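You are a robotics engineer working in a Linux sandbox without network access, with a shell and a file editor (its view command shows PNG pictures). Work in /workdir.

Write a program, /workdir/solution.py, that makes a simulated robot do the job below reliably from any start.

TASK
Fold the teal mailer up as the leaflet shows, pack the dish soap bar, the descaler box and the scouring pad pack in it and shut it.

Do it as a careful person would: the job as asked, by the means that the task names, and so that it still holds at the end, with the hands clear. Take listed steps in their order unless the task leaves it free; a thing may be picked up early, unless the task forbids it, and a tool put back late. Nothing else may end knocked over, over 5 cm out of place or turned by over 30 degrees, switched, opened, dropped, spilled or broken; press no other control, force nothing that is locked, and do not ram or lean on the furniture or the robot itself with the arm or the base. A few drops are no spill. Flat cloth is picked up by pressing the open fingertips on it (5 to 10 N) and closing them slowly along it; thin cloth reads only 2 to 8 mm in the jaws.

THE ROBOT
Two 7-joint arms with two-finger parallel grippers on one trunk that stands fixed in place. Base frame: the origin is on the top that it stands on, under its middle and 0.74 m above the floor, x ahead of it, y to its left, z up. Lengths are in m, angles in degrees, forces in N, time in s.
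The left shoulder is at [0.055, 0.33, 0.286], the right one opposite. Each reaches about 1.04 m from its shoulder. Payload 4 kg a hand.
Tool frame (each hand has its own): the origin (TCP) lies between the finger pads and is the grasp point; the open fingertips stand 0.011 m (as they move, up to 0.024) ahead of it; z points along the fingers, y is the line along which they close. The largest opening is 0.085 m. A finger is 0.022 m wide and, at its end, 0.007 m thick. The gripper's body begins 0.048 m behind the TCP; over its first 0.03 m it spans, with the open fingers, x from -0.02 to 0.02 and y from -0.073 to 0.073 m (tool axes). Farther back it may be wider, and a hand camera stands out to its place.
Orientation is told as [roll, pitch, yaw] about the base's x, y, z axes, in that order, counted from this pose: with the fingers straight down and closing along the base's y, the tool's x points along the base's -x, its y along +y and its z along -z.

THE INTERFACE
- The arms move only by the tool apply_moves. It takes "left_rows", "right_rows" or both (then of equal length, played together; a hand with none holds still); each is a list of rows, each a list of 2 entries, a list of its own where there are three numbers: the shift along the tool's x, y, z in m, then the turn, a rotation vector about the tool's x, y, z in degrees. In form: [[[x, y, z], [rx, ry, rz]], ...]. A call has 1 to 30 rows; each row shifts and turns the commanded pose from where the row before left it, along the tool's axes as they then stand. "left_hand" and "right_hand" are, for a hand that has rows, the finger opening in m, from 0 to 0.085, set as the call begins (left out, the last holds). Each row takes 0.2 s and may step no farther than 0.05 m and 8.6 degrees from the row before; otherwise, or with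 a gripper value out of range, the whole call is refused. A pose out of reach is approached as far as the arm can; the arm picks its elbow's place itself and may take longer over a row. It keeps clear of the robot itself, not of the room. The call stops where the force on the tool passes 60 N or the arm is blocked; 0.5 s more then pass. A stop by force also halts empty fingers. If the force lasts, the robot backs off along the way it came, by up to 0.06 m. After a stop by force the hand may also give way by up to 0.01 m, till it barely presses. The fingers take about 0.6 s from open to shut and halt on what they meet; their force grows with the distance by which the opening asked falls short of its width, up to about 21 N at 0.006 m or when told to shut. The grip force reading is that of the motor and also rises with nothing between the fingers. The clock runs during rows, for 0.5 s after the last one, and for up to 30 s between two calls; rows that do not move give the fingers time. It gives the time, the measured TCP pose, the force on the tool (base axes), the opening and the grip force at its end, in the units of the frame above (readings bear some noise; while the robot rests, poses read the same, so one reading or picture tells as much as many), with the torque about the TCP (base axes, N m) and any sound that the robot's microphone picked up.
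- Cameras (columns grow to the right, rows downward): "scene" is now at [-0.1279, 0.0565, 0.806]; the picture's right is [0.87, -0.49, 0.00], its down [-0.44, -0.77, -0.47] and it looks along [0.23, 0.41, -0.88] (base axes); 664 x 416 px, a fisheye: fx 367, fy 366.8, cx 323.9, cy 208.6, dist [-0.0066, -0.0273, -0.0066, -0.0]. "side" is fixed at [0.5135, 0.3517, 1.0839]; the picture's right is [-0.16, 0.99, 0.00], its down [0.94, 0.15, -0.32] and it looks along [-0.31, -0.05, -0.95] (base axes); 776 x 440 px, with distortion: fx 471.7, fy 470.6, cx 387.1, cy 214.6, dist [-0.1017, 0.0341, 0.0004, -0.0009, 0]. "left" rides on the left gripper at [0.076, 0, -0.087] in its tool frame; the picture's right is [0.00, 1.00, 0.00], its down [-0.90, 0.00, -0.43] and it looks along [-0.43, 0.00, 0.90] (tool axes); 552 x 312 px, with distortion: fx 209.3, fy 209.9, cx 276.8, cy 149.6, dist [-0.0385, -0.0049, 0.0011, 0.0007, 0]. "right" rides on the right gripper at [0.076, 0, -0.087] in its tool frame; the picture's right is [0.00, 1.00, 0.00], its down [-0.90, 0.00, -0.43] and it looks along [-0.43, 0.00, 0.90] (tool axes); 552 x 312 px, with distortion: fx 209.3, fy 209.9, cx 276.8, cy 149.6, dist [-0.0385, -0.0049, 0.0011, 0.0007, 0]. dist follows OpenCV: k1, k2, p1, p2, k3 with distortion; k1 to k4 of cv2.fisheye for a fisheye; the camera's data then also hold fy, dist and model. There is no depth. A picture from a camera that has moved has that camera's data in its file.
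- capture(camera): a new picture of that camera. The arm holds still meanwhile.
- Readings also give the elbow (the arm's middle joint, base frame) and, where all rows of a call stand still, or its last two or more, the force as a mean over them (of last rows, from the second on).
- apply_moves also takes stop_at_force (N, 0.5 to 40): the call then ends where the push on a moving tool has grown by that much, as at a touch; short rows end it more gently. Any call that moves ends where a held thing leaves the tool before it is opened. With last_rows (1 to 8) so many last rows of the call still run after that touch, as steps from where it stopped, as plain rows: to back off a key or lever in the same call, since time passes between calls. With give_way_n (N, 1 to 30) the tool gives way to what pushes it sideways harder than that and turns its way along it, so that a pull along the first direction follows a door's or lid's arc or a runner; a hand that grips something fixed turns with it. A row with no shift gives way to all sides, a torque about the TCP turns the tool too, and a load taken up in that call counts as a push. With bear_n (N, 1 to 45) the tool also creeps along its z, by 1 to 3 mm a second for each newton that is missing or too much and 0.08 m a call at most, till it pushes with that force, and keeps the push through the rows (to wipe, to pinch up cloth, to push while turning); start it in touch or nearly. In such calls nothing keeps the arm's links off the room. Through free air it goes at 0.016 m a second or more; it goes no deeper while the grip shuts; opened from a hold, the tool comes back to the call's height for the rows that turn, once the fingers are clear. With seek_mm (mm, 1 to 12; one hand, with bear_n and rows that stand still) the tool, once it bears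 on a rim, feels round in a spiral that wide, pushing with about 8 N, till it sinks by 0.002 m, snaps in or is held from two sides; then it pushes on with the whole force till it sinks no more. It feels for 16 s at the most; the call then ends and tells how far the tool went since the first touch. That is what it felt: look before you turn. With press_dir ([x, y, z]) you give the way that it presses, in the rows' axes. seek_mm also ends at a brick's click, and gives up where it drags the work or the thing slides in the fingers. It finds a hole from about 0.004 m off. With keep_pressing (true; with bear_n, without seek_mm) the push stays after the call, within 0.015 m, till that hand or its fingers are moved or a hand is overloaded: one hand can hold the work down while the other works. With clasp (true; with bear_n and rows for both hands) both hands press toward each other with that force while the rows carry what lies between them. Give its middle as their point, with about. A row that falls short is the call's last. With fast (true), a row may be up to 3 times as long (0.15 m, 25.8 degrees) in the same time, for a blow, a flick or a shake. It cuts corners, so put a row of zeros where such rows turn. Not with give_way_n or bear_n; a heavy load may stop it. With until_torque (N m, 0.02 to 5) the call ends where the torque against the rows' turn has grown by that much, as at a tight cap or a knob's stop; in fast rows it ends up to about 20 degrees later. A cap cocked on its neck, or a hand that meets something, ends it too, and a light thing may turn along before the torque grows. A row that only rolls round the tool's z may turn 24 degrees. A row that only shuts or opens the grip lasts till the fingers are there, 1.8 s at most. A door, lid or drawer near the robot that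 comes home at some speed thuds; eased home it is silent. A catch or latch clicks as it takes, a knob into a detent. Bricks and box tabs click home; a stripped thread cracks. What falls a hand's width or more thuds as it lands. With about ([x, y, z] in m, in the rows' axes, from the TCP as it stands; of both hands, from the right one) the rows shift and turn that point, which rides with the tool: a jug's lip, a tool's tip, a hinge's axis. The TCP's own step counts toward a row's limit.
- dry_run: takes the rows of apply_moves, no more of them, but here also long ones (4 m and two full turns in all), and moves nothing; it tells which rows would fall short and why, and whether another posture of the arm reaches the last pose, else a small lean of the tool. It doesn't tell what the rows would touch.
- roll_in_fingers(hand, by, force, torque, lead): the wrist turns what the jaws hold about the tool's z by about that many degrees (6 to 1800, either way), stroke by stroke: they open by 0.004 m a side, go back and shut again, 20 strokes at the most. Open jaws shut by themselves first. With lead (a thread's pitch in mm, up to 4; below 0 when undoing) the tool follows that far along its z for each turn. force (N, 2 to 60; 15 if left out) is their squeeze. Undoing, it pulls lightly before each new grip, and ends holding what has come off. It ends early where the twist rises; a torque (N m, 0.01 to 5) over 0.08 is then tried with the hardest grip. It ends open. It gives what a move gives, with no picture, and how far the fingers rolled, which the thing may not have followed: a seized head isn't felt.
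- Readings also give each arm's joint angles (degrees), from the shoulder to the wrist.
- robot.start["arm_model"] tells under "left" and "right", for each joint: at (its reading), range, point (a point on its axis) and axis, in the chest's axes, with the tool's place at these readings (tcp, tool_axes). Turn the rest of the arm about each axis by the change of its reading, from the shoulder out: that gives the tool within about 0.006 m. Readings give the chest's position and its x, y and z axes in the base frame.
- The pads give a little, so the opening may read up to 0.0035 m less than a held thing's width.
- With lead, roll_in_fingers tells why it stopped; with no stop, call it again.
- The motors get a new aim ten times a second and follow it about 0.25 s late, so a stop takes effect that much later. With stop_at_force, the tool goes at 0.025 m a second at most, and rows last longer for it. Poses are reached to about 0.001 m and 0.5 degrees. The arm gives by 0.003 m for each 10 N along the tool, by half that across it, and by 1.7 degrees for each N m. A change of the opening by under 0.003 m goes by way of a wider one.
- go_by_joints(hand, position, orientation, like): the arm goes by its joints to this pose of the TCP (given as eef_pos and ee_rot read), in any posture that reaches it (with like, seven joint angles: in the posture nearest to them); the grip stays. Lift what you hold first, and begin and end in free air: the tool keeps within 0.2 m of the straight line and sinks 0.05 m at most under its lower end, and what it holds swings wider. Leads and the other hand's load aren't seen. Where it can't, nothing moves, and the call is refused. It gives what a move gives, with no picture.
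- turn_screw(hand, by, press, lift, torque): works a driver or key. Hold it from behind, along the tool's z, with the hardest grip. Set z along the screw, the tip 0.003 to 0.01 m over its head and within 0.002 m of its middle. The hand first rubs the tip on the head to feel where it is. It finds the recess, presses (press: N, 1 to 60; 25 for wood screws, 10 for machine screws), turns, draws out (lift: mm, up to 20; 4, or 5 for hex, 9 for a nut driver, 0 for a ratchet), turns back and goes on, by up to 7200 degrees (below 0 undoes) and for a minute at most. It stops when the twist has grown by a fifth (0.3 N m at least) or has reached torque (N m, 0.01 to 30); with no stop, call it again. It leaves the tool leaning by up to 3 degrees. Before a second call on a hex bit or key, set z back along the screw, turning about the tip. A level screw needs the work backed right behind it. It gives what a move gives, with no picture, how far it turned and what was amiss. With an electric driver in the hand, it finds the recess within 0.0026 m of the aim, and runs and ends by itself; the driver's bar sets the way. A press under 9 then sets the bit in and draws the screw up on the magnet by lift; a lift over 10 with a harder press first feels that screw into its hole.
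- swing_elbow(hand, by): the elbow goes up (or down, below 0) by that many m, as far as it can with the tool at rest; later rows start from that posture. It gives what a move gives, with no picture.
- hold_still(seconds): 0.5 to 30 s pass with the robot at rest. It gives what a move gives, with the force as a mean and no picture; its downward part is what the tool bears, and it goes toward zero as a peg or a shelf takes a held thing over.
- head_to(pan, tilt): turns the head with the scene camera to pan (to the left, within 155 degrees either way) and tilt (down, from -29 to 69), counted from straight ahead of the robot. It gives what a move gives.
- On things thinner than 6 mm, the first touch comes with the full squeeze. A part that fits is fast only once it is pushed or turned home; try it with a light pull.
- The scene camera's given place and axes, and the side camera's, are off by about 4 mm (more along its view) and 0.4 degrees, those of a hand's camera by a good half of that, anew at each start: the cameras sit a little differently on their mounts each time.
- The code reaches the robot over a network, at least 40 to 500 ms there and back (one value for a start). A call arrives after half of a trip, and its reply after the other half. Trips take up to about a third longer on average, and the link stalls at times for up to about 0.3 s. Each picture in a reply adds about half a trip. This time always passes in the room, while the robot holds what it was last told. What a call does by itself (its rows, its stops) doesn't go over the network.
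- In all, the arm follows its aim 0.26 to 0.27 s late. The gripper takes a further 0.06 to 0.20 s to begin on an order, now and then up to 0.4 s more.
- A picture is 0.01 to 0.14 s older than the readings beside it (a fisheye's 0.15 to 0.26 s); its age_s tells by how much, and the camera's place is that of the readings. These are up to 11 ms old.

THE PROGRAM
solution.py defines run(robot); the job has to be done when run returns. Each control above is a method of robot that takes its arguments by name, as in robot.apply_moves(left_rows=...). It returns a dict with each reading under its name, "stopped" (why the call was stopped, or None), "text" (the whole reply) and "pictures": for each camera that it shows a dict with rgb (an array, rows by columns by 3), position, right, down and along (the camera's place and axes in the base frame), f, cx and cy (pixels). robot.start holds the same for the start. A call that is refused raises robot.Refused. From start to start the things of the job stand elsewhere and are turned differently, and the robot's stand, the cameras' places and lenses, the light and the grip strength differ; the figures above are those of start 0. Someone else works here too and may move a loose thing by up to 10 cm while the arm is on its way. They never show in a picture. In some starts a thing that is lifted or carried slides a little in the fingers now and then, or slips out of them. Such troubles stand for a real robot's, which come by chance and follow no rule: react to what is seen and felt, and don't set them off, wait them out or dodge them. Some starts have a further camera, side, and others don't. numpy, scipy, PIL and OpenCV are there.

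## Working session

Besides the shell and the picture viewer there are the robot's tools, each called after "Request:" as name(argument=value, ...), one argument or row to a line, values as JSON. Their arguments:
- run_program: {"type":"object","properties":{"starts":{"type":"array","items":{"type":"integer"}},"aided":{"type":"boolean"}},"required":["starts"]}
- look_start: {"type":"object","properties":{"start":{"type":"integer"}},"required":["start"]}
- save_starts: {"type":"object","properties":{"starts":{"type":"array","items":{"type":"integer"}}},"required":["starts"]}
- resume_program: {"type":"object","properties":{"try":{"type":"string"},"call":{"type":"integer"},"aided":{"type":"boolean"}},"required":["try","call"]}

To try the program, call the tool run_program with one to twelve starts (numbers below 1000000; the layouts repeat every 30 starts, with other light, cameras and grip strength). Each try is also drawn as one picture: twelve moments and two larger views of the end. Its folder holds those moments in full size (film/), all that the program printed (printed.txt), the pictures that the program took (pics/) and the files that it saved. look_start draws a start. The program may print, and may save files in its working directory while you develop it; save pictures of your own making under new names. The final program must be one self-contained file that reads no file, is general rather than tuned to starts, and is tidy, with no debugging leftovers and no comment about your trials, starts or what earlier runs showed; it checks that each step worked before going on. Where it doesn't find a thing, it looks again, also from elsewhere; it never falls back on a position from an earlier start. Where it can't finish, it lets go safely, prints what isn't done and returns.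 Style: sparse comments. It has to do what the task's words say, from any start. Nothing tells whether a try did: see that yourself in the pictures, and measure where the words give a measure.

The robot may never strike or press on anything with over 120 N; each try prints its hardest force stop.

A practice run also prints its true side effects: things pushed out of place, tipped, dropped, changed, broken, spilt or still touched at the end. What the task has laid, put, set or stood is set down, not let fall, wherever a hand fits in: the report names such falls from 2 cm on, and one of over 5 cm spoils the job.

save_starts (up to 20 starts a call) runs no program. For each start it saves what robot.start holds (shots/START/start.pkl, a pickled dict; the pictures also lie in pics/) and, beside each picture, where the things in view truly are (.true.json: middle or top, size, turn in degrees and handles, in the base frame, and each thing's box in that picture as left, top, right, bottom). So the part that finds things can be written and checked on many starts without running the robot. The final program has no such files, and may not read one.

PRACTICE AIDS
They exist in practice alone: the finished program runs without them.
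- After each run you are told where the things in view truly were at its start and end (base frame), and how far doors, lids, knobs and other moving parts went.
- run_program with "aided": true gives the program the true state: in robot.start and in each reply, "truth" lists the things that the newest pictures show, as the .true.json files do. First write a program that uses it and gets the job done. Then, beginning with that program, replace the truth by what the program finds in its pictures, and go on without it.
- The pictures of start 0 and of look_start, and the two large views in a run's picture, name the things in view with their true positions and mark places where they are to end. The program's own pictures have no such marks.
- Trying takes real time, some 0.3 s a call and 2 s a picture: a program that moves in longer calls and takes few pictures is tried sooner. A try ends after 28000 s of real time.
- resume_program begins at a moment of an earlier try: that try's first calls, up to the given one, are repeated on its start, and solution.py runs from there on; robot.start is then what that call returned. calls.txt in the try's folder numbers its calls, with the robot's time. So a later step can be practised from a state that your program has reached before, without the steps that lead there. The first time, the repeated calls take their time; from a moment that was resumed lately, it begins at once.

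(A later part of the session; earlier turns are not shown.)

```bash
cd /workdir; wc -l src/*.py dev/*; ls runs | tail -5; ls runs/074* | head -30
```

```text
   503 src/a_core.py
   306 src/a_sight.py
   408 src/b_plan.py
   520 src/c_steps.py
   128 dev/aid.py
   126 dev/aid_truth.py
    35 dev/cam.py
     3 dev/cf
    48 dev/data.py
     3 dev/e0.py
    15 dev/e1.py
    18 dev/e10.py
    18 dev/e11.py
    26 dev/e12.py
    14 dev/e13.py
    16 dev/e14.py
    14 dev/e15.py
    12 dev/e16.py
    13 dev/e17.py
    14 dev/e18.py
     8 dev/e19.py
    20 dev/e2.py
     6 dev/e20.py
     8 dev/e21.py
     8 dev/e22.py
    10 dev/e23.py
     7 dev/e24.py
     5 dev/e25.py
     9 dev/e26.py
     9 dev/e27.py
     6 dev/e28.py
     9 dev/e29.py
    12 dev/e3.py
     4 dev/e30.py
     4 dev/e31.py
     6 dev/e32.py
    14 dev/e33.py
     3 dev/e34.py
    32 dev/e4.py
     9 dev/e5.py
    17 dev/e6.py
    12 dev/e7.py
    18 dev/e8.py
    14 dev/e9.py
     5 dev/e99.py
     5 dev/ed.py
    14 dev/es.py
    48 dev/fake.py
    14 dev/fb.py
    28 dev/feas.py
     1 dev/ff
     3 dev/film.py
     5 dev/fk
    13 dev/fsum.py
    14 dev/gap.py
     9 dev/jt.py
    32 dev/kin.py
    22 dev/lay.py
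     4 dev/lg
    91 dev/lib0.py
    66 dev/lib1.py
     2 dev/log
     2 dev/mk
     7 dev/mon.py
    50 dev/old_aid.py
   343 dev/old_core.py
    19 dev/pics.py
     6 dev/pp.py
    31 dev/pv.py
     5 dev/pvs.py
    10 dev/rd.py
     8 dev/rs.py
    26 dev/seq.py
    12 dev/seqsum.py
    37 dev/steps.py
     9 dev/summ.py
    11 dev/sv.py
     7 dev/times.py
  3449 total
074_start131
074_start133
074_start139
074_start140
074_start141
runs/074_start114:
calls.txt
film
film.png
log.txt
looks.pkl
pics
printed.txt
readings.pkl
solution.py
start.pkl
truth.pkl

runs/074_start120:
calls.txt
film
film.png
log.txt
looks.pkl
pics
printed.txt
readings.pkl
solution.py
start.pkl
truth.pkl

runs/074_start121:
calls.txt
film
film.png
```

```bash
cd /workdir; cat dev/cf; N=40 dev/cf 114 129 131 | cut -c1-220
```

```text
#!/bin/bash
# compact log of the newest run of each start
for s in "$@"; do d=$(ls -d /workdir/runs/*_start$s | tail -1); echo "## $s"; grep -v '^  see\|^ see\|^set_up\|^carry\|^drag\|^==\| #[0-9]* t\|^held\|^[0-9]*$\|^table\|^found\|click\|>>.*left the tool\|REFUSED\|^[a-z0-9. ]* [0-9.]*$' $d/log.txt | cut -c1-150 | uniq -c | tail -n ${N:-14}; done
## 114
      1 rake l
      6 packing the dish soap bar: no place where the hands can do the step
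      1 packing the dish soap bar: it failed again and again
      1 NOT DONE
## 129
      1 rolling a side: it failed again and again
      1 NOT DONE
## 131
      1 rake l
      1 aside di 4 23 -7
      1 packing the dish soap bar: the dish soap bar is not where it was
      2 shutting the lid: the right fingers shut on something
      1    >> heard: thud, thud
      7 shutting the lid: the mailer is not in sight
      1 shutting the lid: not everything can be found
      1 NOT DONE
```

```bash
cd /workdir; cat src/c_steps.py | head -270
```

```text
# ---------------------------------------------------------------- the steps, as poses in the mailer's frame

def panel(name, folds):
    return Mailer(ORIGIN, folds).frames()[name]


def pushing(out, aside, tilt, turn, w, z, lean, high=0):
    """Shut fingers that lean towards the heading out and push the other way with their narrow side, so high above the tip."""
    way, across = vec(cos(out), sin(out)), np.abs(vec(sin(out), cos(out)))
    return hand_at((*(w * way + aside * across), z), lean * way + tilt * across, out + turn, (-0.011 * cos(turn), 0, TIP - high / 1000))


def wall_path(sv, lean, *style):
    """Pushes the front or back wall far past square, and lets it come back. The front one is first scooped up."""
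    def arc(fold):
        return 52.5 + 57 * cos(fold) + 1.5 * sin(fold), 1.5 + 57 * sin(fold) - 1.5 * cos(fold), np.interp(fold, [50, 100, 140], leans)

    leans = (max(20, lean), lean, lean) if sv < 0 else (55, 35, lean)
    rise = [arc(a) for a in range(50, 95, 10)]
    if sv < 0:
        rise = [(145, 30, 35, 16), (145, -8, 35, 16), (123, -9, 35, 16)]
        rise += [(52.5 + 70.5 * cos(a), 72 * sin(a), max(35 - a / 3, lean), 16) for a in range(0, 95, 10)]
    return [np.array([pushing(90 * sv, *style, *stop) for stop in stops])
            for stops in (rise + [arc(a) for a in range(100, 141, 8)], map(arc, (125, 110, 90, 70, 55)))]


def swung(u, camera, fold, r):
    return hand_at((u, 52.5 + r * cos(fold), 1.5 + r * sin(fold)), (0, np.interp(fold, [60, 90, 150], [30, 0, -24])), camera)


def back_path(u, camera):
    """Scoops the overhanging tuck up, lifts it and swings it over the front."""
    under = hand_at([(u, v, z) for v, z in ((305, 8), (305, -20), (286, -20), (278, 0), (268, 45), (262, 60))],
                    (0, 35), camera, (0, -0.03 * cos(camera), 0.019))
    return (under, np.array([swung(u, camera, a, 199) for a in range(25, 91, 13)]),
            np.array([swung(u, camera, a, 205) for a in np.linspace(90, 138, 7)]))


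def ear_path(s, sv, ear, wall, give, camera):
    """Pushes an ear in, far past square so that it springs back to square, and withdraws."""
    def pose(fold, r=37, z=28, out=0):
        tilt, aside = np.interp(fold, [0, 40, 90, 150], [wall, 89, 89, give]), sv * np.interp(fold, [0, 60, 90, 140], [12, 0, 0, -8])
        normal = vec(s * sin(fold), sv * cos(fold), 0)
        point = vec(s * (90 + out + r * cos(fold)), sv * (52.5 + z * cos(tilt) / sin(tilt) - r * sin(fold)), z)
        return poke(point + 1.5 * normal, normal, (58 * s * cos(aside), 58 * sin(aside)), camera)

    return (np.array([pose(ear - 22, 42, out=45), pose(ear - 22, 42)] + [pose(a) for a in np.linspace(ear - 5, 160, 15)]),
            np.array([pose(110), pose(75), pose(75, out=70)]))


def side_path(s, turn):
    """Reaches under a side's raised end, stands the outer wall up, rolls the inner one in and withdraws."""
    def pull(w, z, lean):
        return hand_at((s * w, -10, z), (s * lean, -14), 90 - 90 * s + turn, (0.011 * cos(turn), 0, TIP))

    rise = [(w, z, 35, 16) for w, z in ((265, 45), (265, 28), (238, 28), (236, 38), (229, 56), (220, 73), (206, 91), (190, 105))]
    stand = [(w, z, 30) for w, z in ((160, 100), (135, 86), (112, 91), (93.4, 93.5))]
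    stand = [pushing(90 - 90 * s, -15, 0, turn, *stop) for stop in rise + stand]
    roll = [pull(*p) for p in ((104, 110, 15), (80, 114, 8), (62, 100, 0), (48, 80, 0), (54, 58, 0), (65, 38, -4),
                               (76, 30, -7), (79, 28, -8))]
    return tuple(map(np.array, (stand, roll, [roll[5], roll[4], pull(52, 80, 0), pull(60, 115, 0)])))


def upright_paths(s):
    """Ways to push the back wall upright from behind."""
    return np.array([[poke((s * 48, v, 55), vec(0, 1, 0), (0, 40), camera) for v in (115, 52.5)] for camera in (90, 0, 180)])


def ear_holds(s):
    """Pinches of an open back ear, which keep the back wall upright while a fingertip bears on the flat side."""
    return np.array([hand_at((118 * s, 52.5, 4.5 + 11 * sin(lean)), (lean * s, 0), 90 - 90 * s) for lean in (40, 45)])


def lock_path(s):
    """Straddles the half rolled side with open fingers and goes down over it."""
    return np.array([hand_at((s * w, -4, z), (s * lean, lean / 4 - 12), 270, (0, -s * 0.025, 0.021))
                     for w, z, lean in ((175, 56, 38), (140, 56, 38), (97, 56, 30), (97, 50, 10), (115, 36, 0), (115, 14, 0))])


def tuck_grip(lid, tuck, u, slant, camera, back=86):
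    place = frame((u / 1000, 0.247, 0), rot([0, 0, -slant]))
    return panel("tuck", {"back": back, "lid": lid, "tuck": tuck}) @ place @ hand_at(ORIGIN, (0, 90), camera)


def open_path(lid, tuck, *grip):
    """Takes the upright lid over backwards by its tuck, which creases that, and lets both come to rest."""
    return (np.array([tuck_grip(*folds, *grip) for folds in np.linspace((lid, tuck), (-105, 132), 20)]),
            np.array([tuck_grip(*folds, *grip) for folds in np.linspace((-105, 132), (-58, 72), 7)]))


def wing_path(s, lid, camera):
    def pose(fold, r=46):
        normal = vec(s * sin(fold), 0, -cos(fold))
        return poke(vec(s * (82 + r * cos(fold)), 185, r * sin(fold)) + 1.5 * normal, normal, (s * 50, 20), camera)

    sheet = panel("lid", {"back": 86, "lid": lid})
    return (sheet @ np.array([pose(-20, 90), pose(-40, 62)] + [pose(a) for a in np.linspace(-20, 175, 16)]),
            sheet @ np.array([pose(130), pose(100), pose(75, 50), pose(65, 90)]))


def shut_path(lid, tuck, camera, width=0.06):
    """Open fingers ride on the lid's front corner and lead the tuck in; then the rear one presses the lid home."""
    def on(name, v, lid, tuck=0):
        return 1000 * apply(panel(name, {"back": 87, "lid": lid, "tuck": tuck}), [[0.03, v / 1000, -0.0015]])[0]

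    def finger(rear):
        return (0, (1 if rear else -1) * -cos(camera) * (width / 2 + 0.001), 0.019)

    def astride(lid, tuck):
        front = on("tuck", 269, lid, tuck)
        rear = on("lid", 227 + 42 * cos(tuck) - np.sqrt((1000 * width) ** 2 - (42 * sin(tuck)) ** 2), lid)
        return hand_at(front, (0, min(40, -heading((rear - front)[1:]))), camera, finger(False))

    half = max(35, lid + 3)
    bending = [(lid + (half - lid) * t, tuck + (112 - tuck) * sin(90 * t)) for t in np.linspace(0, 1, 7)]
    lead = [astride(*folds) for folds in [(lid - 15, tuck), *bending, *np.linspace((half, 112), (63, 110), 4)[1:]]]
    press = [hand_at(on("lid", v, lid), (0, lean), camera, finger(True))
             for v, lid, lean in ((168, 68, -8), (176, 68, 10), (176, 69, 33), (176, 80, 22), (176, 90, 11), (176, 96, 9))]
    return np.array([frame([0, 0.02 * (lid < 0), 0.03]) @ lead[0], *lead]), np.array(press)


GRASPS = np.array([hand_at((-0.4 * lean, 0, 3 + 11 * abs(sin(lean))), (lean, 0), 0, (0, 0, 0.022))
                   for lean in (0, 7, -7, 14, -14, 24, -24, 35, -35, 45, -45)])
HOVER = frame([0, 0, -0.08])


def wall_folds(name, angle, ear):
    return {name: angle, (name + " ear", 1): ear, (name + " ear", -1): ear}


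def side_folds(s, *angles):
    return {(name, s): angle for name, angle in zip(("side", "top", "inner"), angles)}


class Job(Bench):
    def push_wall(self, hand, push, withdraw, sv):
        self.reach(hand, push)
        self.trace(hand, push, 0.01)
        self.arms.wait(hand, 20, bear_n=14, press_dir=(vec(0, -sv * sin(35), -cos(35)) @ push[-1, :3, :3]).tolist())
        self.note("over", "scene")
        self.trace(hand, withdraw)

    def raise_front(self):
        paths = [wall_path(-1, lean, 35 * s, tilt * s, turn) for lean, tilt in ((0, 0), (0, 20), (28, 0), (28, 15))
                 for s in (1, -1) for turn in (0, 180)]
        shapes = [{"front": a} for a in range(10, 150, 15)]
        hand, (pick,), hold = self.set_up([[np.vstack(path) for path in paths]], pressing([(-65, 38, 3), (65, 38, 3)], shapes),
                                          shapes, lambda places: True, flat=True)
        self.hold_down(other(hand), hold)
        self.push_wall(hand, *paths[pick], -1)

    def raise_back(self):
        arms, folds = self.arms, self.mailer.folds
        grips = [(u, camera) for u in (0, -45, 45) for camera in (0, 180)]
        pushes = [wall_path(1, 0, u, tilt, 0) for u, tilt in ((0, 0), (-45, 0), (45, 0), (-45, -20), (45, 20))]
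        shapes = [{"front": 86, "back": a, "lid": 10} for a in range(2, 150, 8)]
        holds = pressing([(-158, 0, 3), (158, 0, 3)], shapes)
        hand, picks, hold = self.set_up(
            [[np.vstack(back_path(*grip)) for grip in grips], [np.vstack(path) for path in pushes]], holds, shapes,
            lambda places: self.beyond(apply(lying(places), [(-0.055, 0.262, 0), (0.055, 0.262, 0)])).min(-1) > 0)
        (u, camera), (under, lift, over) = grips[picks[0]], back_path(*grips[picks[0]])
        self.hold_down(other(hand), hold)
        if folds["back"] < 58:
            if folds["back"] + folds["lid"] < 20:
                self.reach(hand, np.vstack([under, lift, over]), 0.06)
                if not self.trace(hand, under[1:3], 0.004, stop_at_force=6):
                    raise Trouble("no way under the tuck")
                self.trace(hand, under[3:], 0.01)
                self.grip_card(hand)
            else:
                lift = lift[-1:]
                self.pinch(hand, np.vstack([[tuck_grip(folds["lid"], folds["tuck"], u, 0, camera, folds["back"])], over]))
            self.trace(hand, [*lift, *over], 0.03, 5)
            arms.wait(hand, 8)
            self.note("pulled", "scene")
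            self.trace(hand, over[::-1], 0.02)
            arms.wait(hand, 3, 0.04)
            arms.back_off(hand, 0.062)
            self.mailer = self.mailer.bent({"back": 73, "lid": 3, "tuck": -8})
        self.push_wall(hand, *pushes[picks[1]], 1)

    def set_up_held(self, *stages, shapes=({},)):
        hand, picks, _ = self.set_up([[np.vstack(path) for path in stage] for stage in stages], HANDLES, shapes)
        return hand, [stage[i] for stage, i in zip(stages, picks)]

    def fold_ears(self, s):
        back, front = (min(self.mailer.folds[name, s], -10) for name in ("back ear", "front ear"))
        hand, paths = self.set_up_held([ear_path(s, 1, back, self.mailer.folds["back"], 82, camera) for camera in (270, 90)],
                                       [ear_path(s, -1, front, 90, 90, 270)])
        for name, (push, withdraw) in zip(("back ear", "front ear"), paths):
            if self.mailer.folds[name, s] < 60:
                self.reach(hand, push)
                self.trace(hand, push, 0.015, 8)
                self.arms.wait(hand, 8)
                self.trace(hand, withdraw, 0.02)
                self.mailer = self.mailer.bent({(name, s): 90})

    def roll_side(self, s):
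        hand, ((stand, roll, withdraw),) = self.set_up_held([side_path(s, turn) for turn in (0, 180)], shapes=[{("side", s): 10}])
        self.reach(hand, np.vstack([stand, roll]))
        level = np.linalg.inv(self.mailer.frame) @ self.arms.aim[self.holder]
        self.trace(hand, stand[:2], 0.01)
        edge = frame([-s * 0.0934, 0, 0])
        self.trace(self.holder, [edge @ frame(ORIGIN, rot([0, -7 * s, 0])) @ np.linalg.inv(edge) @ level] * 2, angle=2)
        self.note("tilted", hand)
        self.trace(hand, stand[2:3], 0.01)
        self.trace(self.holder, [level], angle=2)
        self.trace(hand, stand[3:8], 0.01)
        self.note("lifted", "scene")
        self.trace(hand, stand[8:], 0.01)
        self.arms.wait(hand, 5)
        self.note("stood", "scene")
        self.trace(hand, roll, 0.01, 4)
        self.arms.wait(hand, 8)
        self.note("rolled", hand)
        self.trace(hand, withdraw)

    def hold_by_ear(self, hand, hold):
        self.let_go()
        self.pinch(hand, [hold], (0, 0.009, 0))
        self.holder, self.hold = hand, hold
        self.mailer = self.mailer.bent({"back": 88}, 5)
        for grip in (0.008, 0):
            self.arms.wait(hand, 7, grip, bear_n=14, keep_pressing=True, press_dir=(-hold[2, :3]).tolist())

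    def lock_side(self, s):
        """The tabs latch only with the back wall upright, and until one side is locked it takes a hand to keep it so."""
        arms, lock, uprights = self.arms, lock_path(s), upright_paths(s)
        if self.mailer.folds["back ear", -s] < 45 and len(self.failed) % 3 < 2:
            hand, _, hold = self.set_up([[lock]], ear_holds(-s))
            self.hold_by_ear(other(hand), hold)
        else:
            hand, (pick, _), _ = self.set_up([uprights, [lock]], HANDLES)
            self.reach(hand, uprights[pick])
            self.trace(hand, uprights[pick], 0.006)
            arms.wait(hand)
            self.trace(hand, uprights[pick, :1])
            self.mailer = self.mailer.bent({"back": 86}, 5)
        self.press_side(hand, lock)

    def press_side(self, hand, lock):
        arms = self.arms
        self.reach(hand, lock, 0.05)
        self.trace(hand, lock[1:-1], 0.01, 4)
        arms.wait(hand, 4, 0.018)
        clicks = arms.clicks
        self.trace(hand, lock[-1:], 0.005)
        for push, grip in ((6, None), (6, 0.008), (6, None), (18, None), (32, None), (43, None)):
            along = self.mailer.axes[:, 0]
            centred = frame(0.0004 * (arms.force(hand) @ along) * along) @ arms.aim[hand]
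            arms.play(hand, [centred] * 10, grip, bear_n=push)
            self.note("g%.1f z%.1f" % (arms.opening(hand) * 1000, arms.pose(hand)[2, 3] * 1000 - 24), *["scene"][:grip is not None])
            if arms.clicks > clicks or push > 6 and arms.opening(hand) > 0.0105:
                break
        arms.wait(hand, 3, 0.025)
        arms.ease(hand)
        arms.back_off(hand, 0.08)

    def awkwardness(self, s):
        """What it would cost to begin with this side."""
        rolling = self.plan([[np.vstack(side_path(s, turn)) for turn in (0, 180)]], HANDLES, [{("side", s): 10}])
        return min(rolling.cost, 500) + min(self.plan([[lock_path(s)]], ear_holds(-s)).cost, 500)

    def open_lid(self):
        arms, folds = self.arms, self.mailer.folds
        paths = [open_path(folds["lid"], folds["tuck"], u, slant, camera)
                 for u, slant in ((-45, -20), (0, 0), (45, 20)) for camera in (0, 180)]
        hand, ((over, back),) = self.set_up_held(paths, shapes=[{"lid": -100, "tuck": 100}])
```

```bash
cd /workdir; cat src/c_steps.py | tail -n +271
```

```text
        self.pinch(hand, np.vstack([over, back]))
        self.trace(hand, over)
        arms.wait(hand, 10)
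        self.trace(hand, back)
        arms.wait(hand, 3, 0.05)
        arms.back_off(hand, 0.062)

    def ways_to_take(self, hand, name, lean=90):
        """The poses in which a hand can take a thing, and the grasp that each is."""
        holds = np.repeat(GRASPS[-GRASPS[:, 2, 2] > cos(lean)], 2, 0)
        poses = lying(self.things[name].place + vec(0, 0, np.resize([0, 180], len(holds)))) @ holds
        fits = self.room_to_grasp(hand, poses, name) > 0
        return poses[fits], holds[fits]

    def room_to_grasp(self, hand, poses, name):
        points = self.obstacles(name)
        centres, room = arm_shape(hand, np.stack([poses @ HOVER, poses], -3))
        tips = clearance_to_points(apply(poses, [(0, 0.033, 0.01), (0, -0.033, 0.01)]), points)
        return np.min([room.min(-1), clearance_to_points(centres, points, 4).min(-1), tips], 0)

    def find_again(self, hand, name, tolerance):
        """Tells how a thing, seen from near by, is displaced from where it was thought to be."""
        expected = self.things[name].place
        if not self.find(name, [self.view("scene"), self.view(hand)]):
            raise Trouble(f"the {name} has gone")
        moved = self.things[name].place - expected
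        moved[2] = wrap(2 * moved[2]) / 2
        if norm(moved * [1, 1, 0.001]) > tolerance:
            raise Trouble(f"the {name} is not where it was")
        return lying(expected + moved) @ np.linalg.inv(lying(expected))

    def take(self, hand, name, path):
        """Picks a thing up and carries it along a path."""
        arms = self.arms
        self.come(hand, np.array([path[0] @ HOVER, *path]), 0.066)
        arms.approach(hand, path[0] @ HOVER, 0.066)
        pose = self.find_again(hand, name, 0.02) @ path[0]
        arms.follow(hand, [pose @ frame([0, 0, -0.03])], 0.02)
        arms.follow(hand, [pose], 0.005, stop_at_force=5)
        if arms.aim[hand][2, 3] > pose[2, 3] + 0.005:
            raise Trouble(f"the fingers met something above the {name}")
        arms.wait(hand, 4, 0)
        if abs(arms.opening(hand) - GOODS[name][1]) > 0.008:
            raise Trouble(f"the fingers did not get hold of the {name}")
        del self.things[name]
        arms.shift(hand, 0.012 * UP)
        arms.follow(hand, path[1:-1], 0.03, 8)

    def set_down(self, hand, name, pose):
        arms = self.arms
        arms.follow(hand, [frame(-0.004 * UP) @ pose], 0.002, stop_at_force=3)
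        if not arms.holds(hand):
            raise Trouble(f"the {name} slipped out of the fingers")
        arms.wait(hand, 3, arms.opening(hand) + 0.013)
        arms.back_off(hand, 0.1)

    def rake(self, name):
        """Slides a thing that no hand can grasp to where one can."""
        thing, points, ways = self.things[name], self.obstacles(name), []
        taken = cKDTree(np.vstack([self.mailer.cloud(above=-1), self.clutter(name)]))
        for side, length in np.ndindex(4, 5):
            out = vec(cos(90 * side), sin(90 * side), 0)
            way = lying(thing.place)[:3, :3] @ out * -(0.06 + 0.04 * length)
            swept = np.vstack([thing.cloud() + way * t for t in (0.25, 0.5, 0.75, 1)])
            free = min(taken.query(swept)[0].min() - 0.012, norm(swept[:, None] - POSTS).min() - 0.055, self.on_table(thing.cloud() + way).min())
            grasps = lying(thing.place + way + [0 * UP, 180 * UP])[:, None] @ GRASPS
            awkward = np.min([cramped(self.room_to_grasp(hand, grasps, name)) + 300 * GRASPS[:, 2, 2] for hand in HANDS])
            starts = lying(thing.place) @ pointing([out * (500 * thing.size + 7) + 3 * UP], (15, 27, 38, 48), 20)[1 - side % 2::2]
            starts[:, 2, 3] += np.abs(starts[:, 2, :2]) @ [0.011, 0.005]
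            starts[:, :3, 3] += np.outer(0.022 * np.minimum(starts[:, :3, 2] @ unit(way), 0), unit(way))
            paths = frame([-0.01 * unit(way), way]) @ starts[:, None]
            for hand in HANDS:
                centres, room = arm_shape(hand, paths)
                cost = cramped(np.minimum(np.minimum(room, clearance_to_points(centres, points)).min(-1), free)) + 20 * starts[:, 2, 2]
                ways.append((cost.min() + awkward + 3 * length, hand, paths[cost.argmin()]))
        cost, hand, path = min(ways, key=lambda way: way[0])
        if cost == np.inf:
            raise NoRoom(f"no way to take the {name}")
        self.let_go()
        self.come(hand, path)
        self.find_again(hand, name, 0.006)
        self.arms.approach(hand, frame(0.025 * UP) @ path[0])
        self.arms.follow(hand, path, 0.005, stop_at_force=6)

    def move_aside(self, name):
        """Lays a thing where it is out of the mailer's way and easy to take."""
        self.let_go()
        thing = self.things[name]
        spots = vec(*np.meshgrid(np.arange(0, 0.7, 0.03), np.arange(-0.2, 0.7, 0.03), range(0, 360, 30))).reshape(-1, 3)
        taken = np.vstack([self.mailer.cloud(above=-1), self.clutter(name)])
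        spots = spots[(self.on_table(spots) > 0.07) & (cKDTree(taken[:, :2]).query(spots[:, :2])[0] > 0.08)]
        spots = spots[np.max([self.room_to_grasp(hand, lying(spots + turn * UP) @ GRASPS[0], name) for hand in HANDS for turn in (0, 180)], 0) > 0.02]
        shunned = self.things.get(self.wanted, self.mailer).place
        merit = -norm(spots[:, :2] - (0.3, 0)) if name == self.wanted else np.minimum(norm((spots - shunned)[:, :2]), 0.35 if self.wanted else 0.6)
        spots = spots[np.argsort(0.2 * norm((spots - thing.place)[:, :2]) - merit)]
        for hand in HANDS:
            for start, hold in zip(*self.ways_to_take(hand, name)):
                fits = spots[self.room_to_grasp(hand, lying(spots) @ hold, name) > 0.015][:60:5]
                i, path = self.haul_path(hand, [start] * len(fits), lying(fits) @ hold, name)
                if path is not None:
                    self.take(hand, name, path)
                    self.set_down(hand, name, path[-1])
                    self.things[name] = Thing(fits[i], thing.size)
                    return self.cleared.add(name)
        self.rake(name)

    def pack(self, name):
        arms, thing, self.wanted = self.arms, self.things[name], name
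        spot = frame(self.stack().size * UP, rot([0, 0, -90]))
        ways = {hand: self.ways_to_take(hand, name, 25) for hand in HANDS}
        for hand in sorted(HANDS, key=lambda h: ways[h][0][:, 2, 2].min(initial=0)):
            starts, holds = ways[hand]
            if len(holds):
                self.set_up([[frame([0.1 * UP, 0 * UP]) @ end for end in spot @ holds]], hands=[hand])
                i, path = self.haul_path(hand, starts, self.mailer.frame @ spot @ holds, name)
                if path is not None:
                    break
        else:
            return self.move_aside(name)
        self.let_go()
        self.take(hand, name, path)
        hold, good = self.see_held(hand, name, holds[i])
        self.see(carried=[good])
        end = spot @ hold
        for v in (0, -0.003, 0.003, -0.006, 0.006):
            self.trace(hand, [frame([0, v, 0.085 - spot[2, 3]]) @ end] * 2)
            self.trace(hand, [frame([0, v, 0.004]) @ end], 0.004, stop_at_force=3)
            if arms.aim[hand][2, 3] < end[2, 3] + 0.015:
                break
        else:
            arms.follow(hand, path[-2:0:-1], 0.03, 8)
            raise Trouble(f"the {name} does not go into the mailer")
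        arms.shift(hand, self.mailer.axes @ [0, 0.005, 0.001], 0.002)
        self.set_down(hand, name, self.mailer.frame @ frame([0, v + 0.005, 0]) @ end)

    def fold_wing(self, s):
        lid, tuck = self.mailer.folds["lid"], self.mailer.folds["tuck"]
        paths = [wing_path(s, lid, camera) for camera in (0, 180)]
        holds = np.array([tuck_grip(lid, tuck, -s * 35, -s * slant, camera) for slant in (0, 15, 28) for camera in (0, 180)])
        hand, (pick,), hold = self.set_up([[np.vstack(path) for path in paths]], holds)
        push, withdraw = paths[pick]
        self.let_go()
        self.pinch(other(hand), [hold])
        self.holder, self.hold = other(hand), hold
        self.reach(hand, push)
        self.trace(hand, push, 0.012, 8)
        self.arms.wait(hand, 10)
        self.trace(hand, withdraw, 0.02)

    def shut(self):
        arms, lid, tuck = self.arms, self.mailer.folds["lid"], self.mailer.folds["tuck"]
        paths = [shut_path(lid, tuck, camera) for camera in (0, 180)]
        if lid > 55 and tuck > 85:
            paths = [(press[2] @ frame([[0, 0, -0.02], ORIGIN]), press[2:]) for _, press in paths]
        stay = (lambda places: self.mailer.distance(places) < 0.001) if lid > 0 else None
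        hand, (pick,), _ = self.set_up([[np.vstack(path) for path in paths]], suits=stay)
        lead, press = paths[pick]
        self.let_go()
        self.reach(hand, np.vstack([lead, press]), 0.06)
        self.trace(hand, lead, 0.008, 3)
        arms.wait(hand, 8)
        self.note("led", hand)
        self.trace(hand, press[:-3], 0.004, 4)
        self.note("turned", hand)
        self.trace(hand, press[-3:], 0.003, stop_at_force=10)
        arms.wait(hand, 15, bear_n=14)
        self.note("pressed %.4f" % (arms.pose(hand)[2, 3] - TIP), hand)
        arms.ease(hand)
        arms.shift(hand, 0.05 * UP, 0.006)

    def make_room(self):
        """Takes what lies nearest away from the good that is to be packed, or else from the mailer."""
        wanted = self.things.get(self.wanted)
        if wanted and norm((wanted.place - self.mailer.place)[:2]) < 0.45:
            return self.set_up([[HANDLES[1:2]]], suits=lambda places: norm((places - wanted.place)[..., :2]) > 0.48)
        names = self.things.keys() & GOODS.keys() - self.cleared - {self.wanted}
        if not names:
            raise Trouble("there is no room for it")
        cloud = cKDTree(wanted.cloud() if wanted else self.mailer.cloud(above=-1))
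        self.move_aside(min(names, key=lambda name: cloud.query(self.things[name].cloud())[0].min()))

    def attempt(self, act, wanted):
        try:
            act()
            self.mailer = self.mailer.bent(wanted)
        except NoRoom:
            self.make_room()

    def free_hands(self):
        self.manages(self.release, self.worker)
        self.manages(self.let_go)

    def do(self, what, act, done, *outcomes):
        """Acts and looks, till the step is done. The outcomes are the folds that may result, the wanted one first."""
        self.doing, self.failed, self.arms.barred, self.arms.clicks = what, [], [], 0
        wanted = outcomes[0] if outcomes else {}
        for _ in range(7):
            if not self.manages(self.attempt, act, wanted):
                self.free_hands()
            self.stand_back(self.worker, outcomes)
            self.survey(outcomes)
            if done(self.mailer.folds):
                self.mailer = self.mailer.bent(wanted)
                return
            self.failed.append(self.mailer)
        raise Trouble("it failed again and again")

    def latched(self, s):
        """A side is locked if it clicked, or else if it has stayed square after two presses."""
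        square = sum(mailer.folds["side", s] > 78 for mailer in [*self.failed[-1:], self.mailer])
        return square + self.arms.clicks >= 2

    def blank_is_free(self, folds=None):
        blank = cKDTree(self.mailer.cloud(above=-1))
        return all(blank.query(self.things[name].cloud())[0].min() > 0.006 for name in GOODS)

    def work(self):
        self.take_stock()
        if not self.blank_is_free():
            self.do("clearing the blank", self.make_room, self.blank_is_free)
        self.do("raising the front wall", self.raise_front, lambda folds: folds["front"] > 72,
                *(wall_folds("front", front, -front / 7) for front in (84, 45, 0)))
        self.do("raising the back wall", self.raise_back, lambda folds: folds["back"] > 68,
                *(wall_folds("back", back, -back / 14) | {"lid": back / 30, "tuck": -back / 9} for back in (80, 45, 0)))
        self.mailer = self.mailer.bent({"back": 80}, 5)
        for s in sorted((1, -1), key=self.awkwardness):
            ears = ("back ear", s), ("front ear", s)
            flat, rolled, locked = side_folds(s, 0, 0, 0), side_folds(s, 50, 35, 60), side_folds(s, 90, 82, 97)
            self.do("folding the ears in", lambda: self.fold_ears(s), lambda folds: min(map(folds.get, ears)) > 60,
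                    *(dict(zip(ears, angles)) for angles in ((88, 88), (88, -12), (-6, 88), (-6, -12))))
            self.do("rolling a side", lambda: self.roll_side(s), lambda folds: folds["side", s] > 30,
                    rolled, side_folds(s, 0, 0, 45), flat)
            self.do("locking a side", lambda: self.lock_side(s), lambda folds: self.latched(s), locked, rolled)
        self.do("creasing the tuck", self.open_lid, lambda folds: folds["lid"] < -35 and folds["tuck"] > 50,
                {"lid": -57, "tuck": 70}, {"lid": -20, "tuck": 30}, {"lid": 4, "tuck": -8})
        self.mailer = self.mailer.bent({"back": 83.5}, 0)
        for s in (1, -1):
            self.do("folding a wing in", lambda: self.fold_wing(s), lambda folds: folds["wing", s] > 75,
                    {("wing", s): 94}, {("wing", s): 45}, {("wing", s): 0})
        for name in GOODS:
            self.do(f"packing the {name}", lambda: self.pack(name), lambda folds: name in self.packed)
        self.do("shutting the lid", self.shut, lambda folds: folds["lid"] > 85 and folds["tuck"] > 75,
                *({"back": 86 + lid / 20, "lid": lid, "tuck": tuck} for lid, tuck in ((92, 87), (62, 106), (46, 62), (22, 74), (-55, 71))))


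def run(robot):
    job = Job(robot)
    if not job.manages(job.work):
        job.free_hands()
        print(f"Not done: {job.doing} and the steps after it.")
```

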